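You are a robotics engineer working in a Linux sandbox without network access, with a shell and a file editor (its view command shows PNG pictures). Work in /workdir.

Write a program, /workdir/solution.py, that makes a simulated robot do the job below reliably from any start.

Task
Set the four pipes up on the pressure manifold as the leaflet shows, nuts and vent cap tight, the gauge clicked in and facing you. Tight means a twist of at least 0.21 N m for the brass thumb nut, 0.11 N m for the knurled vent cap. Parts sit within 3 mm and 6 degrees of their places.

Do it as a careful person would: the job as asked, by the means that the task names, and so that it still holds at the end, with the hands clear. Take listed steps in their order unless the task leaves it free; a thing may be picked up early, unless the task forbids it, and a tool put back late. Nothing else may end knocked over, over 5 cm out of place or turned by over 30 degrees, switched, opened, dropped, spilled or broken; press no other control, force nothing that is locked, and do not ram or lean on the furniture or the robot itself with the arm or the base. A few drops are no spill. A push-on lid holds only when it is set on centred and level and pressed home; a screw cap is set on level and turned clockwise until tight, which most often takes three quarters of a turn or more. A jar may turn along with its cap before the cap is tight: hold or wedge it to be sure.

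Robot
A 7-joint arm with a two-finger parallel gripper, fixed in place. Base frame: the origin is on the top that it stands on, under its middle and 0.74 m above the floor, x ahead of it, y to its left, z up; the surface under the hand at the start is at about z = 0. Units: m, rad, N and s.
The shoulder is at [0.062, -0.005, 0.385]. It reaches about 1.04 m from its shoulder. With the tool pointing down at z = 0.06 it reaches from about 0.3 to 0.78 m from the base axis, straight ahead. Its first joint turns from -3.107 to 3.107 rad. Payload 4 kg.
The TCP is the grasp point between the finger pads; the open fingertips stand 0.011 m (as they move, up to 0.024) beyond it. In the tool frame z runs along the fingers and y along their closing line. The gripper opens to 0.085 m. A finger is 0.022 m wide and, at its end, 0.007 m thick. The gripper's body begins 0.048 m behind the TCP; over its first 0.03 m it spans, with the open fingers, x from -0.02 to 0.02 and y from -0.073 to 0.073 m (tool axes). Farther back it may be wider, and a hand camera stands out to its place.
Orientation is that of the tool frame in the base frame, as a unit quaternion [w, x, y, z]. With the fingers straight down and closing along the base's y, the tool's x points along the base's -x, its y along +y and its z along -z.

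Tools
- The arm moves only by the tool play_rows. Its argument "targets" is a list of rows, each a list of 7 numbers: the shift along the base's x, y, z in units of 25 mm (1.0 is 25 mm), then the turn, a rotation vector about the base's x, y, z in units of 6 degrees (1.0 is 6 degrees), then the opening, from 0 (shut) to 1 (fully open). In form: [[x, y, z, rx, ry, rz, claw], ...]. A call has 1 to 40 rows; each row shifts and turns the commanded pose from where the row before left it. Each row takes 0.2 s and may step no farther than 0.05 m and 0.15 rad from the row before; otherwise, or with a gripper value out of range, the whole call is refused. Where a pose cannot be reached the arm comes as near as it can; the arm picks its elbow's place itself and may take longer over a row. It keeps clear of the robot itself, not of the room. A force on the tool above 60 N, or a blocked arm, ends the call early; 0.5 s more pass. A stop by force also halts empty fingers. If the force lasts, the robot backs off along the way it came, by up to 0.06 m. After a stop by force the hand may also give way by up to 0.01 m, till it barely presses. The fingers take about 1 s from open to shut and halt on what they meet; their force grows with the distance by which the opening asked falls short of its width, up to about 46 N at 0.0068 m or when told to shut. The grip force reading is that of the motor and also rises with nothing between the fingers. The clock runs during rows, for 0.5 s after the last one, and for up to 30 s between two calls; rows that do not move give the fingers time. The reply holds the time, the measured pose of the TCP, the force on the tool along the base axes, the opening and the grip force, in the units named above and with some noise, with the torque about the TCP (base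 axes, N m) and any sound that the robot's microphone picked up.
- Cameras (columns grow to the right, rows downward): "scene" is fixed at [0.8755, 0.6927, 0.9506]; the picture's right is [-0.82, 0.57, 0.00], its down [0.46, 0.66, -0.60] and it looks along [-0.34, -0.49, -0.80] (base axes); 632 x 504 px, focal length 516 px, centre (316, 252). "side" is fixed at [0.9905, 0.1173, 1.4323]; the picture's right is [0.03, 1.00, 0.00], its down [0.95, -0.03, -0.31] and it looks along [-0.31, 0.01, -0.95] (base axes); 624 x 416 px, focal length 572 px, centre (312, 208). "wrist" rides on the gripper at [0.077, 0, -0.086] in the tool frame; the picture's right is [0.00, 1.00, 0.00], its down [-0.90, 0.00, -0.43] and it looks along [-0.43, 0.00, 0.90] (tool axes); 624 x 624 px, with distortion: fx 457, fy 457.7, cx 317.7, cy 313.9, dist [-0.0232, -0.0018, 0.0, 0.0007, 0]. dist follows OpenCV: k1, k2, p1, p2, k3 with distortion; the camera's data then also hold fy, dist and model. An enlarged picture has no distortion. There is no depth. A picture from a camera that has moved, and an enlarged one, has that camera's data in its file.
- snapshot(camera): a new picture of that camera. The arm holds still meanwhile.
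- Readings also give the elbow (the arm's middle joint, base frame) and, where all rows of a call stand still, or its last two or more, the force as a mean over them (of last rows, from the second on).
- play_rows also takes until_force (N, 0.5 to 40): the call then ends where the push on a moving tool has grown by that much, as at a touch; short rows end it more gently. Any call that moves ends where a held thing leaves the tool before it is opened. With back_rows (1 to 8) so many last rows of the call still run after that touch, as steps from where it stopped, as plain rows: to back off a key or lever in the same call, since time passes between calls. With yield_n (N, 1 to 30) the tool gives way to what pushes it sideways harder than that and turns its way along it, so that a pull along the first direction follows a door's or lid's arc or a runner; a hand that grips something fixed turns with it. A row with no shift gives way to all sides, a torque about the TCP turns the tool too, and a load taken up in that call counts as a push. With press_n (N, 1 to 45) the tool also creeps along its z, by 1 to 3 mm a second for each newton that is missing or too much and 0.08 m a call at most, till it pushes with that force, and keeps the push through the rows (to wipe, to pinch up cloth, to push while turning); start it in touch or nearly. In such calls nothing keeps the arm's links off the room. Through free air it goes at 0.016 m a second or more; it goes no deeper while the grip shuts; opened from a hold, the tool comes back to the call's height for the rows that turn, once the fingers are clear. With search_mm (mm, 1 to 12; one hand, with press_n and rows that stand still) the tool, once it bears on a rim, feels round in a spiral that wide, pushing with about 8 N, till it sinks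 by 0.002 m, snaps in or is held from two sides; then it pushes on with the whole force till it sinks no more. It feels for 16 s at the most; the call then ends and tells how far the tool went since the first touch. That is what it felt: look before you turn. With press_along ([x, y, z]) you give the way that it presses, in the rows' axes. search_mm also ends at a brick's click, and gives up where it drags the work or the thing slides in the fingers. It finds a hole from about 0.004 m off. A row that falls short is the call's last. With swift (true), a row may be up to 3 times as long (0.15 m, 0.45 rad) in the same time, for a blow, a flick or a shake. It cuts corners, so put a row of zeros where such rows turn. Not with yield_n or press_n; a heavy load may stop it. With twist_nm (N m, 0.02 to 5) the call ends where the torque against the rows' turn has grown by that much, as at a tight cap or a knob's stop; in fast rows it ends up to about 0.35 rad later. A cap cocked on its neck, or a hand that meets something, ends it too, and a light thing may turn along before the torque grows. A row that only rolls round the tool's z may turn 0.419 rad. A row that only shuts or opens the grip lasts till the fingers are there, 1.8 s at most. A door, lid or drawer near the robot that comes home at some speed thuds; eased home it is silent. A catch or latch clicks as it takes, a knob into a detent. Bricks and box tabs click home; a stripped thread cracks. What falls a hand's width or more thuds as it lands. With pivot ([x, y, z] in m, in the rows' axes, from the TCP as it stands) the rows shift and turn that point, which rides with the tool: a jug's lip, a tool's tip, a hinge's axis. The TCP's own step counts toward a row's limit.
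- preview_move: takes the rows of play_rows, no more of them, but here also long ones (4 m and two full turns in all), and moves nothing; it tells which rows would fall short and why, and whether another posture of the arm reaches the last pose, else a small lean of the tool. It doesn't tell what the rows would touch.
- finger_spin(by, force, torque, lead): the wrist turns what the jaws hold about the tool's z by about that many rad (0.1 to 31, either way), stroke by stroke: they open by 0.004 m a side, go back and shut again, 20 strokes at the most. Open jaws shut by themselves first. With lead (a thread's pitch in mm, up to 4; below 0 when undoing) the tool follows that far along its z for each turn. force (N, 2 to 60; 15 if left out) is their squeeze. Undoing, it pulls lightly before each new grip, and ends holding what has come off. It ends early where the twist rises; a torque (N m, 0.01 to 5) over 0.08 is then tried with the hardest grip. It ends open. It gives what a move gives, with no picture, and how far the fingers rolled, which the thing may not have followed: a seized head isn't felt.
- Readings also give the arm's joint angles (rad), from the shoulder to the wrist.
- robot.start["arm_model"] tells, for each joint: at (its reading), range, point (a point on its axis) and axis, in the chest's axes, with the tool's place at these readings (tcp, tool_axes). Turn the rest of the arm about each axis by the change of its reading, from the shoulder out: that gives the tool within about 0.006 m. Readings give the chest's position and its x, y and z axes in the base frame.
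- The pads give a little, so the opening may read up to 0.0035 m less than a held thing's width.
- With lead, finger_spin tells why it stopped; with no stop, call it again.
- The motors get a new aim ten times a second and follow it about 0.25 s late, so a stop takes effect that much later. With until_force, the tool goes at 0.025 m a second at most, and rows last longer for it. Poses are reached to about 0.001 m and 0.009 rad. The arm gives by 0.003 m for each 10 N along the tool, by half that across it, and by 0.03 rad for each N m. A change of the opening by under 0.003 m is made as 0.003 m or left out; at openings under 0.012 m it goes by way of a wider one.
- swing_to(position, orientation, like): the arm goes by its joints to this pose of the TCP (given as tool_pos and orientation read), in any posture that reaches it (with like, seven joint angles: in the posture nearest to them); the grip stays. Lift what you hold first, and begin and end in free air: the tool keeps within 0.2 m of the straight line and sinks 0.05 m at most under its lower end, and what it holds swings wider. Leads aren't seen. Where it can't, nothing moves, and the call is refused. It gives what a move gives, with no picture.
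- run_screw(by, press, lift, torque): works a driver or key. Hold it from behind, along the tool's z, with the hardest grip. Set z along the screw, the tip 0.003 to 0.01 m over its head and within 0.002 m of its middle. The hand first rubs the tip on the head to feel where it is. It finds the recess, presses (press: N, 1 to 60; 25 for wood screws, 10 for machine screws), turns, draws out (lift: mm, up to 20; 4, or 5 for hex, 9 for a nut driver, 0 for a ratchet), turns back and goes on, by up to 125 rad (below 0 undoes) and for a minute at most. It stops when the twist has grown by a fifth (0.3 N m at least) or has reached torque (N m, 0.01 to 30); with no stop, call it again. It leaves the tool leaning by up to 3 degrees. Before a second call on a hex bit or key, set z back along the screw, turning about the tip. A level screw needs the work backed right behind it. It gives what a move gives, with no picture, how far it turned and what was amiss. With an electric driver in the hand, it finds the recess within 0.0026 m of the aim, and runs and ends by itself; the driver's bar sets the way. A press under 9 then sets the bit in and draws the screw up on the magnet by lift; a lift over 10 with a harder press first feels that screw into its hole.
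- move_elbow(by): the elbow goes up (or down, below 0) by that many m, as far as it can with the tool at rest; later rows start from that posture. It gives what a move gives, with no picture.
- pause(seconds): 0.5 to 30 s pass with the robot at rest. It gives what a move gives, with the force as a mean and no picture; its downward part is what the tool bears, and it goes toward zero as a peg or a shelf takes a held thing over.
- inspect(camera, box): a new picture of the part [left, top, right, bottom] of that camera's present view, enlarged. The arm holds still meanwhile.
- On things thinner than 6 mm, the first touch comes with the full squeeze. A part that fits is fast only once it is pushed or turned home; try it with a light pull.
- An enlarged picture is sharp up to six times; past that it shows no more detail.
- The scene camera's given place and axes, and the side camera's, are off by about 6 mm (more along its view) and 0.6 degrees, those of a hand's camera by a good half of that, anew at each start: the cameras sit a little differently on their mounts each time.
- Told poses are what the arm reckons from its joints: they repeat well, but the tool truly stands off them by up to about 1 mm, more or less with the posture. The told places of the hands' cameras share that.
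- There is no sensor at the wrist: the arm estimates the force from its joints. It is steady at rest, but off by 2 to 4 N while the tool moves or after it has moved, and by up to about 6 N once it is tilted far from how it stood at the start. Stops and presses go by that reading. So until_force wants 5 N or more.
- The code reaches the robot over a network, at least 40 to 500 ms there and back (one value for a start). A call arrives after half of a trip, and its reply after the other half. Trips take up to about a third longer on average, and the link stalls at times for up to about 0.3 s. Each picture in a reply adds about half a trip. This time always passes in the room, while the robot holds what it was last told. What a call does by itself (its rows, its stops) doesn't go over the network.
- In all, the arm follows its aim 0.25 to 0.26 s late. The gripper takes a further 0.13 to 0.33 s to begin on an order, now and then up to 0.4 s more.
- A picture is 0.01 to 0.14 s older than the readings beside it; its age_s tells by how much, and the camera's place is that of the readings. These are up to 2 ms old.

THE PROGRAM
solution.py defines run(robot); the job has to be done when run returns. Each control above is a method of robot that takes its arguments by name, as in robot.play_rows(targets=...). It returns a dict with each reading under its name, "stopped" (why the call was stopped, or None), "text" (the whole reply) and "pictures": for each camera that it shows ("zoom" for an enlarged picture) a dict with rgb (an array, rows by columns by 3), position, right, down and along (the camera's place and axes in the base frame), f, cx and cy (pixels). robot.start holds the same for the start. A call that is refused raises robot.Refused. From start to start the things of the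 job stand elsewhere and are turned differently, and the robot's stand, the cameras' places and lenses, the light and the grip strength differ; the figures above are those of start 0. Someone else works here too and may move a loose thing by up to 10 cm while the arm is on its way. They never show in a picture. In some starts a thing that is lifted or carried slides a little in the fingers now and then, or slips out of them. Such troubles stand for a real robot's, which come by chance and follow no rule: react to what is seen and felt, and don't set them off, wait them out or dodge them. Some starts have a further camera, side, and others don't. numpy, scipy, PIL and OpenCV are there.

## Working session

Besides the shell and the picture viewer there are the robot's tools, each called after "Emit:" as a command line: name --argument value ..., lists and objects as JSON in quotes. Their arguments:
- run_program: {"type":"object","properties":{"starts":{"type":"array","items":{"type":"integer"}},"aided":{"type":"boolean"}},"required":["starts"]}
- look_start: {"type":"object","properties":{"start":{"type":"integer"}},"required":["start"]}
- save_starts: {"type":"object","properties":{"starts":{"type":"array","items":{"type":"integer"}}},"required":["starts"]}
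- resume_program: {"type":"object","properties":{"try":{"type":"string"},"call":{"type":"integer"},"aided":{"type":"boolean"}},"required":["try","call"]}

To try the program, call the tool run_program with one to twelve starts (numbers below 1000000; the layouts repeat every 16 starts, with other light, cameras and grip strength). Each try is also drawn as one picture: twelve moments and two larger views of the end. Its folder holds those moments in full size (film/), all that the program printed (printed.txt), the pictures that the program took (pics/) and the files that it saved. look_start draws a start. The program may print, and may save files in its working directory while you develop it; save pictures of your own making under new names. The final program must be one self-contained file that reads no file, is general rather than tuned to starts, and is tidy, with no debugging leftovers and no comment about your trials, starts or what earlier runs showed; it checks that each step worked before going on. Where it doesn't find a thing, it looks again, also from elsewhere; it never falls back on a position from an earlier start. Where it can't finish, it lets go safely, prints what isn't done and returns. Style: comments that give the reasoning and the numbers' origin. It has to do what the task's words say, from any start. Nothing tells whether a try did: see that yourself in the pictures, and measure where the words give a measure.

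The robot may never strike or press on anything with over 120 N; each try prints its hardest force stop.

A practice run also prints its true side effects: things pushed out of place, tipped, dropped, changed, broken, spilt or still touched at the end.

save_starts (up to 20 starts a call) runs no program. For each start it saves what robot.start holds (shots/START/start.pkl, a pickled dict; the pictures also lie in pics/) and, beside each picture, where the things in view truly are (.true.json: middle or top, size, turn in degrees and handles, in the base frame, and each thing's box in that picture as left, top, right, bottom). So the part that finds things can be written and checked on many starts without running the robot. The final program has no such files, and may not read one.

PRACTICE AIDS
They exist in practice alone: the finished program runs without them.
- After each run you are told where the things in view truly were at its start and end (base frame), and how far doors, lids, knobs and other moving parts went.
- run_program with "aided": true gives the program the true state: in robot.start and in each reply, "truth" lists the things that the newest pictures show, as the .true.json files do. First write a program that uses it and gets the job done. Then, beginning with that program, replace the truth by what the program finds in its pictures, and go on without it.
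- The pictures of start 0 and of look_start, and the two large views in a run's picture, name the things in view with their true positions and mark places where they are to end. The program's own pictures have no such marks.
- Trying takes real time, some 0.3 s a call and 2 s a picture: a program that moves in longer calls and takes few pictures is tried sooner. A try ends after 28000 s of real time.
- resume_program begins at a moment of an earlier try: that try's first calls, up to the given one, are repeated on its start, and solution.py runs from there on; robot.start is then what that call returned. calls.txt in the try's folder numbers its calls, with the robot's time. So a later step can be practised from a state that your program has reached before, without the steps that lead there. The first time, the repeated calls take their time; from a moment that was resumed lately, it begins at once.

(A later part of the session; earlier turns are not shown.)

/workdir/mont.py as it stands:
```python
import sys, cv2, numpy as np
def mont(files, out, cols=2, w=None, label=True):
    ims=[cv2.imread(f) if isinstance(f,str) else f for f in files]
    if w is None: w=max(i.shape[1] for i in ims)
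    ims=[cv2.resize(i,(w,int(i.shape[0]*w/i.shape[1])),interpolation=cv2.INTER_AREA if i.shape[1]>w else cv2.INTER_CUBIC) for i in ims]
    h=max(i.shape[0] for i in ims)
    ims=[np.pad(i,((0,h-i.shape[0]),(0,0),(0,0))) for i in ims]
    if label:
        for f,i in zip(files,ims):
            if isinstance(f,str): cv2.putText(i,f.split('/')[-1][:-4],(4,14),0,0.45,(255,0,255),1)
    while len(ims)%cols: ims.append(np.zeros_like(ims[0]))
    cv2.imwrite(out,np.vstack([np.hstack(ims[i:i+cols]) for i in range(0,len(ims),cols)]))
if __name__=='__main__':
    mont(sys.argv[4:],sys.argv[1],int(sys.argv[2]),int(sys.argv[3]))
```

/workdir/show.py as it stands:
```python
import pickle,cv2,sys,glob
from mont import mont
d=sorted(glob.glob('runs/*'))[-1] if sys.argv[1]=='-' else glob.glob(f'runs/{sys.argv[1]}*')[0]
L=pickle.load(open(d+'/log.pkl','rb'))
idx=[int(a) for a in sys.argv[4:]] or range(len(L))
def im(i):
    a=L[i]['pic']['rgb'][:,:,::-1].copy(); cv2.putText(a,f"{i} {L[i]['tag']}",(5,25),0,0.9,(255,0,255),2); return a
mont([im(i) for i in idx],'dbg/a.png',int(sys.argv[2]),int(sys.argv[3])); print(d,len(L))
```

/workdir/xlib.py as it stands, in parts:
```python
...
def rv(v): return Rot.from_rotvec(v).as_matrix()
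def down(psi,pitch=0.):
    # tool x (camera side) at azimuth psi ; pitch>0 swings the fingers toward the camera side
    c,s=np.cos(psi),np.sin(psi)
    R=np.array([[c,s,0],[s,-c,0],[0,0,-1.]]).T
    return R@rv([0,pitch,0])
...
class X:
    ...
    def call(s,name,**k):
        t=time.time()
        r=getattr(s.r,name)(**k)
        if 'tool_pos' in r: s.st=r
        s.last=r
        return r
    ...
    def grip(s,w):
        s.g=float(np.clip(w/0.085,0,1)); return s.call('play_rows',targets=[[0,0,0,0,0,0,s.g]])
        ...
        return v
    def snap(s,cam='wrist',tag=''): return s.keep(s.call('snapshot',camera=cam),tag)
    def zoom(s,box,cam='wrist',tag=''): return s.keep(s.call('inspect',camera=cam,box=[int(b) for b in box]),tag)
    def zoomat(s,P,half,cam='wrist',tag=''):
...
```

View /workdir/dbg/a.png

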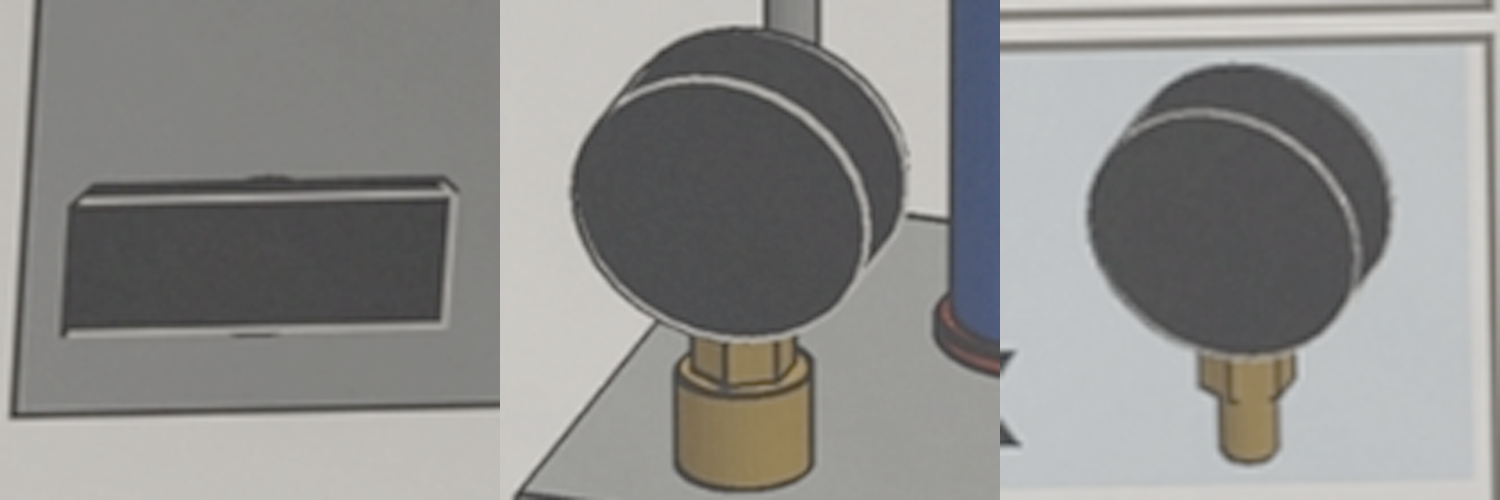

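```bash
cd /workdir
cat >> xlib.py <<'E'
def tip(w): return -0.0327+np.sqrt(0.05715**2-(w/2-0.0049)**2)
class Y(X):
    def __init__(s,robot):
        super().__init__(robot); s.sync()
    def sync(s): s.cp=s.p; s.cR=s.R
    def move(s,p=None,R=None,g=None,step=0.04,astep=0.13,n=None,rot=None,**k):
        p=s.cp if p is None else np.array(p); R=s.cR if R is None else R
        if g is not None: s.g=g
        d=p-s.cp; w=Rot.from_matrix(R@s.cR.T).as_rotvec() if rot is None else np.array(rot)
        if n is None: n=int(max(1,np.ceil(np.linalg.norm(d)/step),np.ceil(np.linalg.norm(w)/astep)))
        row=[float(x) for x in [*(d/n/0.025),*(w/n/np.radians(6)),s.g]]
        s.cp=p; s.cR=rv(w)@s.cR
        while n>0:
            r=s.call('play_rows',targets=[row]*min(n,40),**k); n-=40
            if r['stopped']: s.sync(); break
        return r
    def rel(s,d,**k): return s.move(s.cp+np.array(d),**k)
    def b(s,tag=''):
        r=s.st
        print(tag,'t',r['clock'],'p',np.round(s.p*1e3,1),'e',np.round((s.p-s.cp)*1e3,1),np.round(np.degrees(Rot.from_matrix(s.R@s.cR.T).as_rotvec()),1),'F',r['force'],'T',r['wrist_torque'],'w',r['grip_width'],r['gripper_force'],r['stopped'] or '')
    def extra(s):
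        print('   >>',[l for l in s.last['text'].split('\n') if not l.startswith(('clock','tool_pos','orientation','force','wrist_t','grip','joint','elbow','chest'))])
E
cat > solution.py <<'E'
import sys; sys.path.insert(0,'/workdir')
from xlib import *
def run(robot):
    x=Y(robot); t0=time.time(); D=np.radians
    x.move([0.5,-0.07,0.30]); x.move(rot=[0,0,np.pi])
    ports=[np.array([0.4829+0.0000,0.2393+k]) for k in(-.075,-.025,.025,.075)]
    def pick(c,z,w,psi,sq=0.0,R=None):
        x.move([*c,0.22],down(D(psi)) if R is None else R,g=(w+0.012)/0.085); x.move([*c,z+0.03]); x.move([*c,z],step=0.01); x.b('at'); x.grip(sq); x.b('grip'); x.extra(); x.move([*c,0.22])
    def put(c,z,w,psi,h=0.03,R=None,pic=False):
        x.move([*c,0.22],down(D(psi)) if R is None else R); x.move([*c,z+h]); x.b('hover')
        if pic: x.snap(tag='hover')
        x.move([*c,z],until_force=8); x.b('down'); x.extra(); x.grip(w+0.008); x.move([*x.cp[:2],0.22])
    for i,(gx,psi) in enumerate(zip((0.6055,0.5355,0.4655,0.3955),(-55,55,-55,55))):
        pick([gx,0.0148],0.042,0.037,90 if psi>0 else -90,sq=(0.036,0.034,0.030,0.0355)[i]); put(ports[i],0.050,0.037,psi,pic=i<3)
    x.zoomat([0.483,0.24,0.03],0.12,'side')
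    for c,z0,i in (([0.410,-0.0962],0.008,0),([0.429,-0.226],0,1),([0.514,-0.256],0,2)):
        pick(c,z0+0.085,0.032,0); put(ports[i],0.023+0.085-0.002,0.032,90 if i<2 else -90,pic=i==0)
    R=down(0,-np.pi/4)
    x.move([0.35,-0.096,0.25],down(0))
    pick([0.289+0.025+0.005,-0.096],0.016+0.007,0.032,0,R=R)
    x.move([0.4,-0.25,0.22],down(0,np.pi/4));x.snap(); x.move([0.4,-0.25,0.10]); x.move([0.4,-0.25,0.07],until_force=8); x.b('stand'); x.grip(0.05); x.rel([0,0,0.12]); r=x.call('snapshot',camera='wrist')
    c=[t['centre'] for t in r['truth'] if 'yellow' in t['name']][0]; print(c)
    pick(c[:2],0.085,0.032,0); put(ports[3],0.023+0.085-0.002,0.032,-90)
    for i,(c,z0) in enumerate((([0.5355,-0.0602],0.008),([0.616,0.118],0),([0.648,-0.236],0),([0.473,-0.110],0.008))):
        pick(c,z0+0.013+0.023,0.036,0 if i<3 else 90); put(ports[i],0.113-0.012+0.036-0.002,0.036,90 if i<2 else -90,pic=i==0)
    x.zoomat([0.483,0.24,0.08],0.14,'scene')
    r=x.call('snapshot',camera='side'); print([(t['name'],t['centre'],t['tilt']) for t in r['truth']])
E
```

```text
(no output)
```

Emit:
run_program --starts '[0]' --aided true

```text
start 0: the program ran to its end; ended at 271 s after 143 calls; force stops 0; side effects: hm pipe black on the floor; picture: runs/007_start0/film.png
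truly, at the start (base frame, m): pressure manifold middle [0.507, 0.24, 0.077], turned 90.0 degrees; flat gasket middle [0.605, 0.015, 0.022], turned 90.0 degrees; blue test pipe middle [0.41, -0.096, 0.053], turned 16.0 degrees; brass stopper middle [0.648, -0.236, 0.02], turned 160.0 degrees; flat gasket middle [0.535, 0.015, 0.022], turned 90.0 degrees; green test pipe middle [0.429, -0.226, 0.045], turned 55.0 degrees; brass stopper middle [0.535, -0.06, 0.028], turned 90.0 degrees; flat gasket middle [0.465, 0.015, 0.022], turned 90.0 degrees; black test pipe middle [0.514, -0.256, 0.045], turned 76.0 degrees; brass stopper middle [0.473, -0.11, 0.028], turned 39.0 degrees; flat gasket middle [0.395, 0.015, 0.022], turned 90.0 degrees; yellow test pipe middle [0.289, -0.096, 0.015], turned 92.0 degrees; brass stopper middle [0.616, 0.118, 0.02], turned -135.0 degrees; clamp yoke middle [0.526, 0.494, 0.025], turned -178.0 degrees; brass thumb nut middle [0.534, 0.412, 0.008], turned -18.0 degrees; brass thumb nut middle [0.53, 0.545, 0.016], turned -176.0 degrees
truly, at the end (base frame, m): pressure manifold middle [0.507, 0.24, 0.077], turned 89.0 degrees; flat gasket middle [0.605, 0.015, 0.022], turned 90.0 degrees; blue test pipe middle [0.516, 0.094, 0.034], turned -162.0 degrees; brass stopper middle [0.39, 0.237, 0.018], turned -9.0 degrees; flat gasket middle [0.535, 0.015, 0.022], turned 90.0 degrees; green test pipe middle [0.354, 0.223, 0.016], turned 2.0 degrees; brass stopper middle [0.627, 0.315, 0.016], turned 28.0 degrees; flat gasket middle [0.465, 0.016, 0.022], turned 90.0 degrees; black test pipe middle [1.059, 0.223, -0.724], turned 50.0 degrees; brass stopper middle [0.426, 0.252, 0.019], turned 104.0 degrees; flat gasket middle [0.395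, 0.016, 0.022], turned 90.0 degrees; yellow test pipe middle [0.322, 0.258, 0.015], turned 2.0 degrees; brass stopper middle [0.358, 0.348, 0.016], turned -156.0 degrees; clamp yoke middle [0.526, 0.494, 0.025], turned -178.0 degrees; brass thumb nut middle [0.534, 0.412, 0.008], turned -18.0 degrees; brass thumb nut middle [0.53, 0.545, 0.016], turned -176.0 degrees
e [-0.3 -0.4  0. ] [ 0.4  0.2 -0.3] F [0.2, -0.4, -1.7] T [0.16, -0.01, 0.0] w 0.0359 45.5 
   >> []
at t 213.5 p [615.9 117.8  35.8] e [-0.1 -0.2 -0.2] [ 0.1 -0.2 -0. ] F [0.3, 0.0, -1.1] T [0.2, 0.08, -0.01] w 0.0481 0.1 
grip t 214.9 p [615.6 118.   36. ] e [-0.4  0.   0. ] [ 0.1 -0.2 -0. ] F [0.4, 0.1, -0.7] T [0.21, 0.14, -0.04] w 0.0359 46.0 
   >> ['mean force: [0.48, 0.09, -0.94]']
hover t 220.8 p [483.  214.  164.4] e [ 0.1 -0.3 -0.6] [ 0.4  0.1 -0.2] F [-0.3, 0.0, -0.9] T [0.01, 0.02, 0.03] w 0.0359 45.9 
down t 222.6 p [482.8 214.2 134.7] e [-0.1 -0.1 -0.3] [ 0.4  0.1 -0.2] F [0.9, 1.0, -0.8] T [-0.08, 0.11, -0.04] w 0.0359 46.1 
   >> []
at t 233.3 p [ 647.9 -236.1   35.2] e [-0.1 -0.1 -0.8] [ 0.2 -0.2  0.2] F [0.2, 0.5, 0.4] T [0.07, 0.07, 0.07] w 0.0481 0.0 
grip t 235.2 p [ 648.  -236.2   35.3] e [ 0.  -0.2 -0.7] [ 0.2 -0.2 -0.1] F [0.3, 0.6, 0.7] T [0.09, 0.08, 0.08] w 0.0359 43.8 
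   >> ['mean force: [0.26, 0.56, 0.61]']
hover t 241.3 p [482.7 263.9 165. ] e [-0.2 -0.4  0. ] [-0.2  0.   0.2] F [1.4, -0.3, -2.2] T [0.15, 0.22, 0.05] w 0.0359 43.3 
down t 243.3 p [482.3 263.3 134.7] e [-0.6 -1.  -0.3] [-0.2  0.1  0.2] F [1.9, -0.6, -1.3] T [0.17, 0.32, 0.07] w 0.0359 43.9 
   >> []
at t 254.0 p [ 472.4 -111.7   43.2] e [-0.6 -1.7 -0.8] [0.4 0.2 0.2] F [-0.3, 0.3, 0.1] T [-0.03, 0.0, 0.06] w 0.0481 0.1 
grip t 255.6 p [ 473.  -110.8   43.6] e [ 0.  -0.8 -0.4] [0.4 0.1 0.2] F [0.8, -0.1, 0.9] T [-0.02, 0.04, -0.01] w 0.026 45.7 
   >> ['mean force: [0.2, 0.07, 0.48]']
hover t 265.4 p [482.6 313.6 164.7] e [-0.3 -0.7 -0.3] [-0.2 -0.1 -0.2] F [-0.1, 0.1, -1.9] T [0.18, 0.04, 0.06] w 0.026 46.2 
down t 267.2 p [483.1 313.8 135. ] e [ 0.2 -0.5  0. ] [-0.2 -0.1 -0.2] F [0.4, 0.1, -2.0] T [0.19, 0.03, 0.0] w 0.026 45.2 
   >> []
[('pressure manifold', [0.507, 0.24, 0.077], 0), ('flat gasket', [0.605, 0.015, 0.022], 0), ('blue test pipe', [0.516, 0.094, 0.034], 74), ('brass stopper', [0.39, 0.237, 0.018], 90), ('flat gasket', [0.535, 0.015, 0.022], 0), ('green test pipe', [0.354, 0.223, 0.016], 90), ('brass stopper', [0.627, 0.315, 0.016], 139), ('flat gasket', [0.465, 0.016, 0.022], 0), ('black test pipe', [1.059, 0.223, -0.724], 90), ('brass stopper', [0.426, 0.252, 0.019], 60), ('flat gasket', [0.395, 0.016, 0.022], 0), ('yellow test pipe', [0.322, 0.258, 0.015], 90), ('brass stopper', [0.358, 0.348, 0.016], 139), ('clamp yoke', [0.526, 0.494, 0.025], 0), ('brass thumb nut', [0.534, 0.412, 0.008], 0), ('brass thumb nut', [0.53, 0.545, 0.016], 0)]
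```

```bash
cd /workdir; python3 show.py - 4 380; grep -v "'mean force\|>> \[\]" runs/007*/printed.txt | cut -c1-200 | grep -v "^hover\|^at" | head -60; tail -1 runs/007*/calls.txt
```

```text
runs/007_start0 8
grip t 13.8 p [605.5  14.6  41.4] e [ 0.  -0.2 -0.6] [-0.2  0.2 -0.2] F [1.4, 0.5, -0.1] T [-0.05, 0.11, 0.1] w 0.0369 2.1 
down t 22.3 p [482.5 164.3  49.5] e [-0.4  0.  -0.5] [-0.1 -0.1  0.1] F [0.9, -0.9, -0.1] T [0.2, 0.1, -0.11] w 0.0365 0.0 
grip t 35.5 p [534.9  13.9  42. ] e [-0.6 -0.9  0. ] [-0.  -0.2 -0.2] F [0.3, 1.1, 0.9] T [0.02, 0.06, 0.02] w 0.0369 12.8 
down t 43.4 p [482.3 214.8  50. ] e [-0.6  0.5  0. ] [-0.2 -0.1  0.2] F [0.3, 1.0, -0.7] T [-0.09, 0.15, -0.04] w 0.0333 0.0 
grip t 57.5 p [465.1  14.4  42.6] e [-0.4 -0.4  0.6] [ 0.3 -0.   0. ] F [0.4, -0.8, 4.0] T [0.19, 0.18, -0.06] w 0.0369 35.3 
down t 65.5 p [481.9 264.1  50.6] e [-1.  -0.2  0.6] [-0.1 -0.1 -0.2] F [1.1, -0.7, -0.2] T [0.09, 0.24, -0.08] w 0.0308 0.1 
grip t 78.5 p [394.4  14.1  41.4] e [-1.1 -0.7 -0.6] [ 0.2 -0.   0. ] F [1.1, 0.3, -1.6] T [0.08, 0.28, -0.05] w 0.0369 4.8 
down t 86.2 p [482.  312.8  51.1] e [-0.9 -1.5  1.1] [-0.1 -0.1 -0.1] F [1.2, -1.0, -0.4] T [0.18, 0.19, 0.05] w 0.0355 0.0 
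grip t 98.4 p [410.1 -96.8  93.9] e [ 0.1 -0.6  0.9] [ 0.  -0.  -0.1] F [1.0, 1.1, 1.4] T [-0.23, 0.05, 0.01] w 0.0308 45.8 
down t 106.2 p [482.7 167.4 108.1] e [-0.2  3.1  2.1] [-0.2 -0.5  0.2] F [0.7, 3.4, 1.4] T [0.17, 0.1, 0.11] w 0.0308 45.7 
grip t 116.4 p [ 429.4 -226.7   86.7] e [ 0.4 -0.7  1.7] [-0.   0.2  0.1] F [1.4, 1.2, -0.5] T [-0.1, 0.24, 0.03] w 0.0319 45.7 
down t 126.3 p [482.5 215.3 110.9] e [-0.4  1.   4.9] [-0.6 -0.1 -0.2] F [-1.3, 0.4, 6.9] T [-0.12, 0.12, 0.01] w 0.0308 45.2 
grip t 138.1 p [ 514.2 -256.7   86.9] e [ 0.2 -0.7  1.9] [-0.3  0.1  0.1] F [0.2, -0.6, -0.2] T [0.16, 0.11, 0.01] w 0.0308 45.5 
down t 146.9 p [486.3 271.9 144.5] e [0. 0. 0.] [0. 0. 0.] F [1.3, -0.4, -0.1] T [0.13, 0.34, 0.01] w 0.0308 45.9 stopped in row 1: the force on the tool changed by as much as was asked; the commanded
   >> ["stopped in row 1: the force on the tool changed by as much as was asked; the commanded pose now lies on the row's line, as far along as the tool got"]
grip t 159.7 p [319.5 -95.4  24.4] e [0.5 0.6 1.4] [-0.   0.  -0.1] F [1.5, 0.9, 3.4] T [-0.26, 0.4, 0.04] w 0.0308 46.1 
stand t 168.5 p [ 399.6 -248.7   75.2] e [0. 0. 0.] [0. 0. 0.] F [0.3, 0.3, -0.1] T [0.24, 0.17, -0.01] w 0.0308 45.7 stopped in row 1: the force on the tool changed by as much as was asked; the comma
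[0.409, -0.249, 0.045]
grip t 179.0 p [ 408.3 -248.9   84.5] e [-0.7  0.1 -0.5] [-0.1  0.2 -0.1] F [-0.5, 0.2, -1.0] T [0.08, 0.0, 0.04] w 0.0308 45.4 
down t 187.0 p [482.3 315.1 124.3] e [0. 0. 0.] [0. 0. 0.] F [1.3, 0.8, 1.0] T [0.0, 0.27, -0.05] w 0.0308 45.9 stopped in row 1: the force on the tool changed by as much as was asked; the commanded p
   >> ['heard: thud, thud', "stopped in row 1: the force on the tool changed by as much as was asked; the commanded pose now lies on the row's line, as far along as the tool got"]
grip t 197.2 p [534.8 -60.2  44.1] e [-0.7  0.   0.1] [ 0.1 -0.5 -0. ] F [0.9, -0.1, 0.7] T [0.08, 0.2, 0.09] w 0.0359 45.7 
down t 205.0 p [482.6 163.9 135. ] e [-0.3 -0.4  0. ] [ 0.4  0.2 -0.3] F [0.2, -0.4, -1.7] T [0.16, -0.01, 0.0] w 0.0359 45.5 
grip t 214.9 p [615.6 118.   36. ] e [-0.4  0.   0. ] [ 0.1 -0.2 -0. ] F [0.4, 0.1, -0.7] T [0.21, 0.14, -0.04] w 0.0359 46.0 
down t 222.6 p [482.8 214.2 134.7] e [-0.1 -0.1 -0.3] [ 0.4  0.1 -0.2] F [0.9, 1.0, -0.8] T [-0.08, 0.11, -0.04] w 0.0359 46.1 
grip t 235.2 p [ 648.  -236.2   35.3] e [ 0.  -0.2 -0.7] [ 0.2 -0.2 -0.1] F [0.3, 0.6, 0.7] T [0.09, 0.08, 0.08] w 0.0359 43.8 
down t 243.3 p [482.3 263.3 134.7] e [-0.6 -1.  -0.3] [-0.2  0.1  0.2] F [1.9, -0.6, -1.3] T [0.17, 0.32, 0.07] w 0.0359 43.9 
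grip t 255.6 p [ 473.  -110.8   43.6] e [ 0.  -0.8 -0.4] [0.4 0.1 0.2] F [0.8, -0.1, 0.9] T [-0.02, 0.04, -0.01] w 0.026 45.7 
down t 267.2 p [483.1 313.8 135. ] e [ 0.2 -0.5  0. ] [-0.2 -0.1 -0.2] F [0.4, 0.1, -2.0] T [0.19, 0.03, 0.0] w 0.026 45.2 
[('pressure manifold', [0.507, 0.24, 0.077], 0), ('flat gasket', [0.605, 0.015, 0.022], 0), ('blue test pipe', [0.516, 0.094, 0.034], 74), ('brass stopper', [0.39, 0.237, 0.018], 90), ('flat gasket', 
143 270.7 s snapshot
```

View /workdir/dbg/a.png

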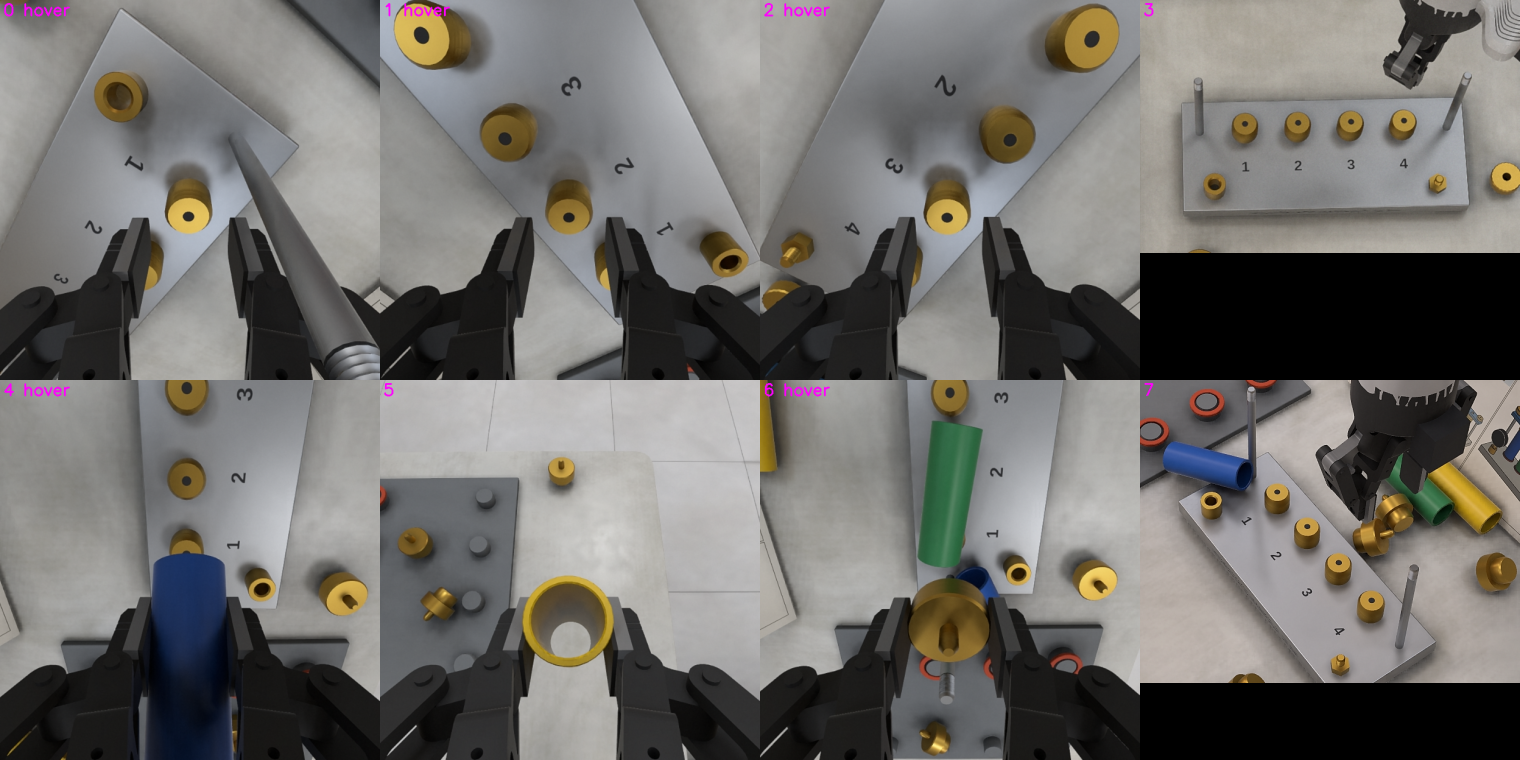

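```bash
cd /workdir; cat > solution.py <<'E'
import sys; sys.path.insert(0,'/workdir')
from xlib import *
def run(robot):
    x=Y(robot); t0=time.time(); D=np.radians
    x.move([0.5,-0.07,0.30]); x.move(rot=[0,0,np.pi])
    def fix(p,n=3):
        for i in range(n):
            x.rel(np.array(p)-x.p); print('   fix',np.round((x.p-p)*1e3,1),np.round((x.cp-p)*1e3,1))
    for i,(gx,z,sq) in enumerate(((0.6055,0.042,0.0),(0.5355,0.037,0.034),(0.4655,0.037,0.0),(0.3955,0.039,0.030))):
        c=[gx,0.0148]
        x.move([*c,0.12],down(D(90)),g=0.05/0.085); x.b('above'); fix([*c,0.12]); x.move([*c,z],step=0.02); x.b('at'); fix([*c,z],2)
        x.grip(sq); x.b('grip'); x.zoomat([*c,0.025],0.04,tag='grip')
        if i<2: x.zoomat([*c,0.025],0.04,'scene',tag='grip')
        for k in range(3): x.rel([0,0,0.004]); x.b('lift'); x.extra()
        x.zoomat(x.p-[0,0,0.017],0.04,tag='up')
        x.move([*c,z+0.001]); x.grip(0.05); x.move([*c,0.12])
    # fingertip height by touch on the table
    for w in (0.0,0.037,0.06):
        x.move([0.4,0.12,0.2]); x.move([0.39,0.14,0.05],down(0),g=w/0.085); x.move([0.39,0.14,0.005],until_force=6,step=0.002); x.b('touch'); print(tip(w)); x.call('pause',seconds=0.5); x.b(); x.rel([0,0,0.03])
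E
```

```text
(no output)
```

Emit:
run_program --starts '[0]' --aided true

```text
start 0: the program ran to its end; ended at 100 s after 83 calls; force stops 0; side effects: none; picture: runs/008_start0/film.png
truly, at the start (base frame, m): pressure manifold middle [0.507, 0.24, 0.077], turned 90.0 degrees; flat gasket middle [0.605, 0.015, 0.022], turned 90.0 degrees; blue test pipe middle [0.41, -0.096, 0.053], turned 16.0 degrees; brass stopper middle [0.648, -0.236, 0.02], turned 160.0 degrees; flat gasket middle [0.535, 0.015, 0.022], turned 90.0 degrees; green test pipe middle [0.429, -0.226, 0.045], turned 55.0 degrees; brass stopper middle [0.535, -0.06, 0.028], turned 90.0 degrees; flat gasket middle [0.465, 0.015, 0.022], turned 90.0 degrees; black test pipe middle [0.514, -0.256, 0.045], turned 76.0 degrees; brass stopper middle [0.473, -0.11, 0.028], turned 39.0 degrees; flat gasket middle [0.395, 0.015, 0.022], turned 90.0 degrees; yellow test pipe middle [0.289, -0.096, 0.015], turned 92.0 degrees; brass stopper middle [0.616, 0.118, 0.02], turned -135.0 degrees; clamp yoke middle [0.526, 0.494, 0.025], turned -178.0 degrees; brass thumb nut middle [0.534, 0.412, 0.008], turned -18.0 degrees; brass thumb nut middle [0.53, 0.545, 0.016], turned -176.0 degrees
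truly, at the end (base frame, m): pressure manifold middle [0.507, 0.24, 0.077], turned 90.0 degrees; flat gasket middle [0.607, 0.014, 0.022], turned 88.0 degrees; blue test pipe middle [0.412, -0.095, 0.053], turned 15.0 degrees; brass stopper middle [0.648, -0.236, 0.02], turned 160.0 degrees; flat gasket middle [0.529, 0.013, 0.02], turned 94.0 degrees; green test pipe middle [0.429, -0.226, 0.045], turned 55.0 degrees; brass stopper middle [0.537, -0.06, 0.028], turned 90.0 degrees; flat gasket middle [0.477, 0.015, 0.02], turned 85.0 degrees; black test pipe middle [0.514, -0.256, 0.045], turned 76.0 degrees; brass stopper middle [0.475, -0.109, 0.028], turned 39.0 degrees; flat gasket middle [0.391, 0.003, 0.02], turned 69.0 degrees; yellow test pipe middle [0.289, -0.096, 0.015], turned 92.0 degrees; brass stopper middle [0.616, 0.118, 0.02], turned -135.0 degrees; clamp yoke middle [0.526, 0.494, 0.025], turned -178.0 degrees; brass thumb nut middle [0.534, 0.412, 0.008], turned -18.0 degrees; brass thumb nut middle [0.53, 0.545, 0.016], turned -176.0 degrees
 F [0.3, -1.5, -6.7] T [0.44, -0.13, -0.19] w 0.03 45.7 
   >> []
lift t 50.6 p [466.1  14.5  47. ] e [ 0.3 -0.4 -2.3] [ 0.3 -0.2 -0.2] F [0.3, -1.4, -6.3] T [0.28, -0.33, -0.22] w 0.03 46.0 
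   >> []
above t 56.2 p [395.   14.8 119.8] e [-0.5  0.  -0.2] [ 0.1 -0.2  0. ] F [0.7, 0.0, 1.1] T [0.06, 0.11, -0.05] w 0.0503 0.1 
   fix [-0.1 -0.2 -0.2] [0.5 0.  0.2]
   fix [-0.1 -0.2 -0.2] [0.6 0.2 0.4]
   fix [ 0.3  0.7 -0.4] [0.7 0.4 0.6]
at t 60.2 p [395.5  14.8  38.6] e [ 0.   0.  -0.4] [ 0.1 -0.1  0. ] F [0.6, 0.6, 0.1] T [0.02, 0.08, 0.0] w 0.0503 0.1 
   fix [-0.1 -0.1 -0.5] [0.  0.  0.4]
   fix [-0.1 -0.1  0.7] [0.1 0.1 0.9]
grip t 63.8 p [395.4  14.7  39.5] e [-0.2 -0.2 -0.4] [ 0.1 -0.1  0. ] F [0.6, 0.6, -0.5] T [0.0, 0.07, -0.05] w 0.0369 35.3 
lift t 64.9 p [395.5  14.6  44.2] e [0. 0. 0.] [0. 0. 0.] F [1.2, -0.4, -0.8] T [0.16, 0.12, -0.07] w 0.0279 0.1 stopped in row 1: the held thing left the tool; the commanded pose is now the measured one
   >> ['stopped in row 1: the held thing left the tool; the commanded pose is now the measured one']
lift t 66.2 p [395.6  14.8  48.7] e [0.1 0.2 0.5] [0.  0.2 0. ] F [0.0, -0.1, -0.3] T [0.07, 0.09, -0.07] w 0.0308 0.1 
   >> []
lift t 67.0 p [395.4  14.5  52.3] e [-0.1 -0.1  0.1] [0. 0. 0.] F [0.2, -0.5, -0.6] T [0.15, -0.05, -0.05] w 0.0308 0.0 
   >> []
touch t 79.8 p [390.  139.5  23.8] e [0. 0. 0.] [0. 0. 0.] F [0.3, -0.6, 0.3] T [0.1, 0.14, 0.05] w 0.0 34.9 stopped in row 16: the force on the tool changed by as much as was asked; the commanded pose now lies on the row's line, as far along as the tool got
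0.024239551280283197
 t 80.9 p [390.  139.5  23.8] e [0. 0. 0.] [0. 0. 0.] F [0.3, -0.5, 0.1] T [0.11, 0.16, 0.06] w 0.0 34.7 
touch t 88.5 p [390.7 140.3  22.9] e [0. 0. 0.] [0. 0. 0.] F [1.7, 0.8, -0.5] T [-0.03, 0.23, 0.11] w 0.0369 0.2 stopped in row 16: the force on the tool changed by as much as was asked; the commanded pose now lies on the row's line, as far along as the tool got
0.02280822011197981
 t 89.6 p [390.4 140.2  22.9] e [-0.3 -0.1  0. ] [0. 0. 0.] F [1.5, 0.6, -0.7] T [-0.03, 0.21, 0.09] w 0.0369 0.1 
touch t 97.6 p [389.1 139.5  18.9] e [0. 0. 0.] [0. 0. 0.] F [0.3, -0.3, 1.4] T [0.03, 0.0, 0.09] w 0.06 0.1 stopped in row 18: the force on the tool changed by as much as was asked; the commanded pose now lies on the row's line, as far along as the tool got
0.01864308619473512
 t 98.7 p [388.9 139.5  18.9] e [-0.2  0.   0. ] [0. 0. 0.] F [0.3, -0.1, 1.2] T [0.04, 0.01, 0.08] w 0.06 0.4
```

```bash
cd /workdir; python3 show.py - 5 300; grep -v ">> \[\]" runs/008*/printed.txt | cut -c1-170 | head -42
```

```text
runs/008_start0 10
above t 9.8 p [605.2  15.  120. ] e [-0.3  0.2  0. ] [0.  0.2 0. ] F [0.8, 0.9, -0.1] T [-0.17, 0.13, -0.02] w 0.0503 0.1 
   fix [ 0.4 -0.3  0.7] [ 0.3 -0.2  0. ]
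   fix [-0.5  0.2 -0.6] [-0.1  0.1 -0.7]
   fix [ 0.5 -0.5  0.6] [ 0.4 -0.1 -0.1]
at t 13.6 p [605.6  14.7  42.3] e [ 0.1 -0.1  0.3] [ 0.   0.2 -0.2] F [0.3, 0.2, -0.2] T [0.05, 0.06, 0.01] w 0.0503 0.1 
   fix [-0.2 -0.1  0.4] [-0.1  0.1 -0.3]
   fix [-0.1 -0.2 -0.7] [ 0.1  0.2 -0.7]
grip t 16.6 p [605.2  14.5  41.8] e [-0.4 -0.5  0.5] [ 0.   0.2 -0.2] F [0.5, 0.5, -0.2] T [-0.01, 0.08, -0.01] w 0.0369 45.9 
lift t 17.8 p [606.   14.7  48. ] e [ 0.4 -0.3  2.7] [0. 0. 0.] F [1.1, 0.5, 2.4] T [0.08, 0.12, -0.05] w 0.0173 45.9 
lift t 18.6 p [605.7  14.8  50.3] e [ 0.1 -0.2  1. ] [ 0.   0.2 -0.2] F [1.0, 0.3, -1.3] T [0.06, 0.16, -0.09] w 0.0173 46.0 
lift t 19.4 p [605.4  14.7  53.8] e [-0.2 -0.3  0.5] [ 0.   0.2 -0.2] F [1.4, -0.2, -0.9] T [0.12, 0.21, -0.07] w 0.0173 45.7 
above t 24.6 p [534.9  13.9 120.6] e [-0.6 -0.9  0.6] [ 0.   0.  -0.2] F [1.6, 1.0, -0.9] T [-0.04, 0.24, 0.01] w 0.0496 0.0 
   fix [ 0.2  0.7 -0.3] [ 0.6  0.9 -0.6]
   fix [0.3 0.2 0.1] [ 0.4  0.2 -0.3]
   fix [ 0.1  0.2 -0.1] [ 0.1  0.  -0.4]
at t 28.8 p [535.1  14.6  37.6] e [-0.4 -0.2  0.6] [0.  0.2 0. ] F [0.3, -0.3, 0.2] T [-0.01, -0.02, 0.05] w 0.0496 0.1 
   fix [ 0.  -0.4  0.5] [ 0.4  0.2 -0.6]
   fix [ 0.5  0.5 -0.6] [ 0.4  0.6 -1.1]
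grip t 31.6 p [536.   15.3  36.5] e [ 0.1 -0.1  0.6] [ 0.   0.2 -0.2] F [0.1, -0.2, 0.6] T [-0.01, -0.11, 0.04] w 0.0369 9.9 
lift t 33.0 p [535.6  15.3  40.1] e [0. 0. 0.] [0. 0. 0.] F [0.4, 0.1, -0.1] T [-0.06, -0.02, 0.04] w 0.0365 6.8 stopped in row 1: the held thing left the tool; the comma
   >> ['stopped in row 1: the held thing left the tool; the commanded pose is now the measured one']
lift t 33.8 p [535.2  15.2  43.9] e [-0.4 -0.1 -0.2] [0. 0. 0.] F [0.1, 0.4, -0.4] T [0.03, 0.0, 0.04] w 0.0355 4.4 
lift t 34.7 p [535.5  15.1  48.3] e [0. 0. 0.] [0. 0. 0.] F [0.5, 0.5, -0.6] T [0.04, 0.09, 0.0] w 0.0336 0.1 stopped in row 1: the held thing left the tool; the commande
   >> ['stopped in row 1: the held thing left the tool; the commanded pose is now the measured one']
above t 39.8 p [464.9  14.6 120.4] e [-0.6 -0.2  0.4] [-0.1 -0.1 -0.1] F [-0.3, -0.6, 1.5] T [0.12, 0.08, -0.02] w 0.05 0.0 
   fix [ 0.4  0.9 -1. ] [ 0.6  0.2 -0.4]
   fix [ 0.9 -0.5  0.2] [ 0.2 -0.7  0.6]
   fix [-0.6  0.3  0. ] [-0.7 -0.2  0.4]
at t 43.8 p [465.9  14.5  36.2] e [ 0.4 -0.3 -0.8] [ 0.   0.2 -0.2] F [0.8, -0.6, -1.0] T [0.18, 0.1, -0.16] w 0.05 0.0 
   fix [-0.7  0.2  0.5] [-0.4  0.3  0.8]
   fix [ 0.2 -0.3 -0.6] [0.3 0.1 0.3]
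grip t 47.3 p [466.   14.9  37.1] e [ 0.2 -0.  -0.2] [ 0.   0.  -0.2] F [0.9, -0.4, -0.9] T [0.14, 0.11, -0.2] w 0.0369 44.4 
lift t 49.0 p [465.8  14.4  40.3] e [-0.  -0.5 -1. ] [0.2 0.  0. ] F [-0.1, -0.3, -5.5] T [0.27, -0.35, -0.18] w 0.03 45.5 
lift t 49.8 p [464.7  14.8  42.8] e [-1.1 -0.1 -2.5] [ 0.2 -0.1  0. ] F [0.3, -1.5, -6.7] T [0.44, -0.13, -0.19] w 0.03 45.7 
lift t 50.6 p [466.1  14.5  47. ] e [ 0.3 -0.4 -2.3] [ 0.3 -0.2 -0.2] F [0.3, -1.4, -6.3] T [0.28, -0.33, -0.22] w 0.03 46.0 
above t 56.2 p [395.   14.8 119.8] e [-0.5  0.  -0.2] [ 0.1 -0.2  0. ] F [0.7, 0.0, 1.1] T [0.06, 0.11, -0.05] w 0.0503 0.1 
   fix [-0.1 -0.2 -0.2] [0.5 0.  0.2]
   fix [-0.1 -0.2 -0.2] [0.6 0.2 0.4]
   fix [ 0.3  0.7 -0.4] [0.7 0.4 0.6]
at t 60.2 p [395.5  14.8  38.6] e [ 0.   0.  -0.4] [ 0.1 -0.1  0. ] F [0.6, 0.6, 0.1] T [0.02, 0.08, 0.0] w 0.0503 0.1 
   fix [-0.1 -0.1 -0.5] [0.  0.  0.4]
   fix [-0.1 -0.1  0.7] [0.1 0.1 0.9]
```

View /workdir/dbg/a.png

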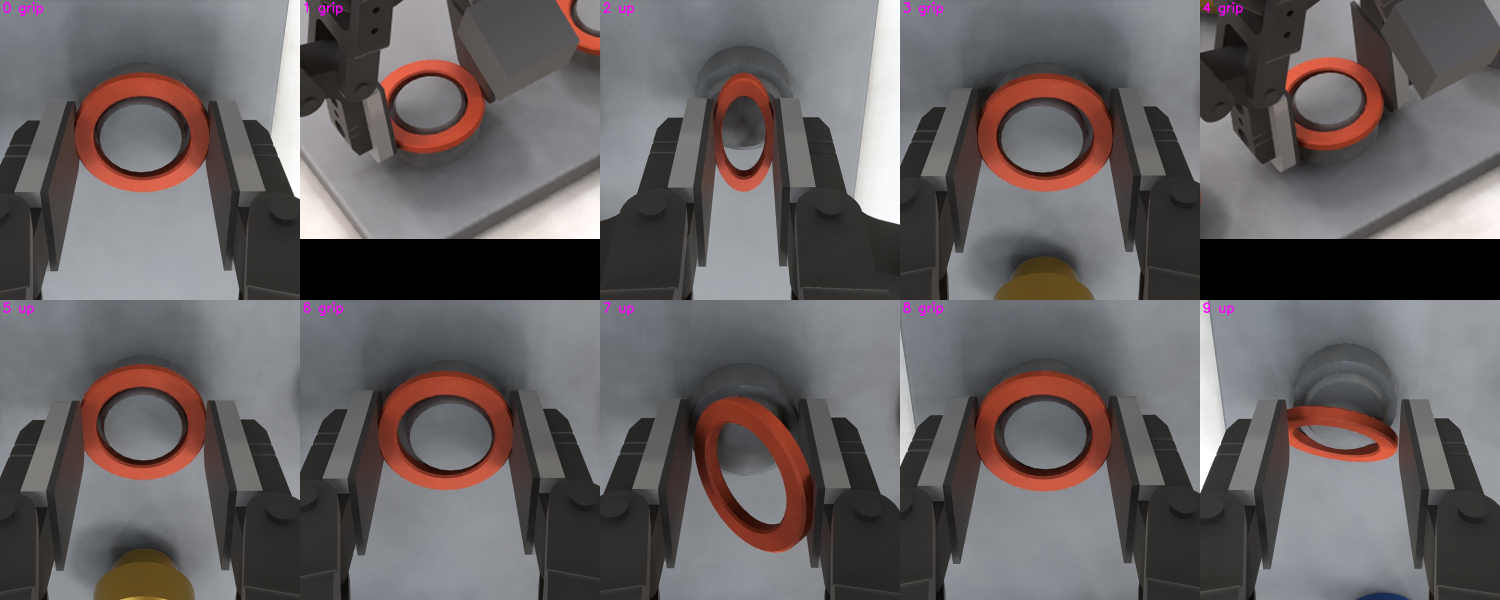

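```bash
cd /workdir
cat > solution.py <<'E'
import sys; sys.path.insert(0,'/workdir')
from xlib import *
def run(robot):
    x=Y(robot); t0=time.time(); D=np.radians
    x.move([0.5,-0.07,0.30]); x.move(rot=[0,0,np.pi])
    def s(t): print(t,x.st['clock'],'z',round(x.p[2]*1e3,1),'w',x.st['grip_width'],x.st['gripper_force'],'F',x.st['force'],(x.st['stopped'] or '')[:45])
    for i,(gx,z,sq,v) in enumerate(((0.6055,0.037,0.035,0.04),(0.5355,0.037,0.034,0.04),(0.4655,0.037,0.033,0.04),(0.3955,0.037,0.032,0.04))):
        c=[gx,0.0148]
        x.move([*c,0.08],down(D(90)),g=0.045/0.085); x.move([*c,z],step=0.01)
        x.grip(sq); s('grip'); x.call('pause',seconds=1); s('wait')
        x.rel([0,0,0.03],step=v); s('lift')
        x.move([*c,0.067]); s('lift')
        x.zoomat(x.p-[0,0,0.017],0.03,tag='up')
        for k in range(2): x.call('pause',seconds=1); s('wait')
        x.rel([0,0.06,0]); s('side'); x.rel([0,-0.06,0]); s('back')
        x.zoomat(x.p-[0,0,0.017],0.03,tag='later')
        x.move([*c,z+0.004]); x.grip(0.05); x.move([*c,0.08])
E
```

```text
(no output)
```

Emit:
run_program --starts '[0]' --aided true

```text
start 0: the program ran to its end; ended at 76 s after 62 calls; force stops 0; side effects: none; picture: runs/009_start0/film.png
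truly, at the start (base frame, m): pressure manifold middle [0.507, 0.24, 0.077], turned 90.0 degrees; flat gasket middle [0.605, 0.015, 0.022], turned 90.0 degrees; blue test pipe middle [0.41, -0.096, 0.053], turned 16.0 degrees; brass stopper middle [0.648, -0.236, 0.02], turned 160.0 degrees; flat gasket middle [0.535, 0.015, 0.022], turned 90.0 degrees; green test pipe middle [0.429, -0.226, 0.045], turned 55.0 degrees; brass stopper middle [0.535, -0.06, 0.028], turned 90.0 degrees; flat gasket middle [0.465, 0.015, 0.022], turned 90.0 degrees; black test pipe middle [0.514, -0.256, 0.045], turned 76.0 degrees; brass stopper middle [0.473, -0.11, 0.028], turned 39.0 degrees; flat gasket middle [0.395, 0.015, 0.022], turned 90.0 degrees; yellow test pipe middle [0.289, -0.096, 0.015], turned 92.0 degrees; brass stopper middle [0.616, 0.118, 0.02], turned -135.0 degrees; clamp yoke middle [0.526, 0.494, 0.025], turned -178.0 degrees; brass thumb nut middle [0.534, 0.412, 0.008], turned -18.0 degrees; brass thumb nut middle [0.53, 0.545, 0.016], turned -176.0 degrees
truly, at the end (base frame, m): pressure manifold middle [0.507, 0.24, 0.077], turned 90.0 degrees; flat gasket middle [0.605, 0.015, 0.022], turned 86.0 degrees; blue test pipe middle [0.411, -0.096, 0.053], turned 16.0 degrees; brass stopper middle [0.648, -0.236, 0.02], turned 160.0 degrees; flat gasket middle [0.537, 0.015, 0.022], turned 90.0 degrees; green test pipe middle [0.429, -0.226, 0.045], turned 55.0 degrees; brass stopper middle [0.536, -0.06, 0.028], turned 90.0 degrees; flat gasket middle [0.466, 0.015, 0.022], turned 90.0 degrees; black test pipe middle [0.514, -0.256, 0.045], turned 76.0 degrees; brass stopper middle [0.474, -0.109, 0.028], turned 39.0 degrees; flat gasket middle [0.396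, 0.015, 0.022], turned 91.0 degrees; yellow test pipe middle [0.289, -0.096, 0.015], turned 92.0 degrees; brass stopper middle [0.616, 0.118, 0.02], turned -135.0 degrees; clamp yoke middle [0.526, 0.494, 0.025], turned -178.0 degrees; brass thumb nut middle [0.534, 0.412, 0.008], turned -18.0 degrees; brass thumb nut middle [0.53, 0.545, 0.016], turned -176.0 degrees
grip 12.6 z 37.4 w 0.0369 5.1 F [1.2, 0.3, 0.4] 
wait 14.2 z 37.3 w 0.0369 5.0 F [1.3, 0.3, 0.4] 
lift 15.1 z 67.4 w 0.0329 0.0 F [0.5, 0.8, -0.9] stopped in row 1: the held thing left the too
lift 16.4 z 67.6 w 0.0359 0.1 F [0.7, 1.2, -1.0] 
wait 18.2 z 67.7 w 0.0359 0.0 F [0.7, 1.3, -0.9] 
wait 19.8 z 67.7 w 0.0359 0.0 F [0.7, 1.2, -1.0] 
side 20.9 z 67.0 w 0.0359 0.1 F [1.0, -0.1, -1.0] 
back 21.9 z 67.5 w 0.0359 0.1 F [0.1, -0.8, 0.4] 
grip 29.2 z 37.7 w 0.0369 12.6 F [0.5, 0.0, 0.0] 
wait 30.8 z 37.7 w 0.0369 13.0 F [0.2, -0.1, 0.2] 
lift 31.7 z 67.9 w 0.0333 0.1 F [0.7, -0.4, 0.0] stopped in row 1: the held thing left the too
lift 32.5 z 66.6 w 0.0333 0.0 F [0.9, -0.3, 0.3] 
wait 34.4 z 66.7 w 0.0333 0.1 F [0.9, -0.3, 0.4] 
wait 36.0 z 66.7 w 0.0333 0.1 F [0.9, -0.3, 0.4] 
side 37.0 z 66.6 w 0.0333 0.1 F [0.3, 0.5, -0.5] 
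back 38.0 z 67.1 w 0.0333 0.1 F [1.5, 0.9, 1.0] 
grip 46.3 z 37.1 w 0.0369 17.6 F [1.9, 0.3, -1.4] 
wait 47.9 z 37.1 w 0.0369 17.1 F [1.9, 0.3, -1.4] 
lift 48.7 z 67.3 w 0.0319 0.1 F [0.9, 0.2, -0.6] stopped in row 1: the held thing left the too
lift 49.5 z 67.3 w 0.0319 0.0 F [1.0, 0.3, -0.4] 
wait 51.2 z 67.2 w 0.0319 0.1 F [0.9, 0.3, -0.4] 
wait 52.8 z 67.2 w 0.0319 0.0 F [0.9, 0.2, -0.4] 
side 53.8 z 67.2 w 0.0319 0.1 F [0.5, -2.1, -0.4] 
back 54.9 z 67.1 w 0.0319 0.2 F [-0.1, 0.2, 1.1] 
grip 63.8 z 37.0 w 0.0369 22.1 F [0.7, -0.1, -0.6] 
wait 65.3 z 37.0 w 0.0369 22.4 F [0.7, -0.1, -0.6] 
lift 66.1 z 67.3 w 0.0312 0.4 F [0.4, 0.3, -0.6] stopped in row 1: the held thing left the too
lift 66.9 z 67.1 w 0.0308 0.0 F [0.2, 0.4, -0.5] 
wait 68.7 z 67.0 w 0.0308 0.1 F [0.2, 0.4, -0.5] 
wait 70.3 z 67.0 w 0.0308 0.0 F [0.2, 0.4, -0.5] 
side 71.3 z 67.2 w 0.0308 0.2 F [1.3, -0.3, -1.1] 
back 72.3 z 66.5 w 0.0308 0.0 F [1.3, 0.6, -0.5]
```

```bash
cd /workdir; python3 show.py - 4 330; head -8 runs/009*/printed.txt
```

```text
runs/009_start0 8
grip 12.6 z 37.4 w 0.0369 5.1 F [1.2, 0.3, 0.4] 
wait 14.2 z 37.3 w 0.0369 5.0 F [1.3, 0.3, 0.4] 
lift 15.1 z 67.4 w 0.0329 0.0 F [0.5, 0.8, -0.9] stopped in row 1: the held thing left the too
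lift 16.4 z 67.6 w 0.0359 0.1 F [0.7, 1.2, -1.0] 
wait 18.2 z 67.7 w 0.0359 0.0 F [0.7, 1.3, -0.9] 
wait 19.8 z 67.7 w 0.0359 0.0 F [0.7, 1.2, -1.0] 
side 20.9 z 67.0 w 0.0359 0.1 F [1.0, -0.1, -1.0] 
back 21.9 z 67.5 w 0.0359 0.1 F [0.1, -0.8, 0.4] 
```

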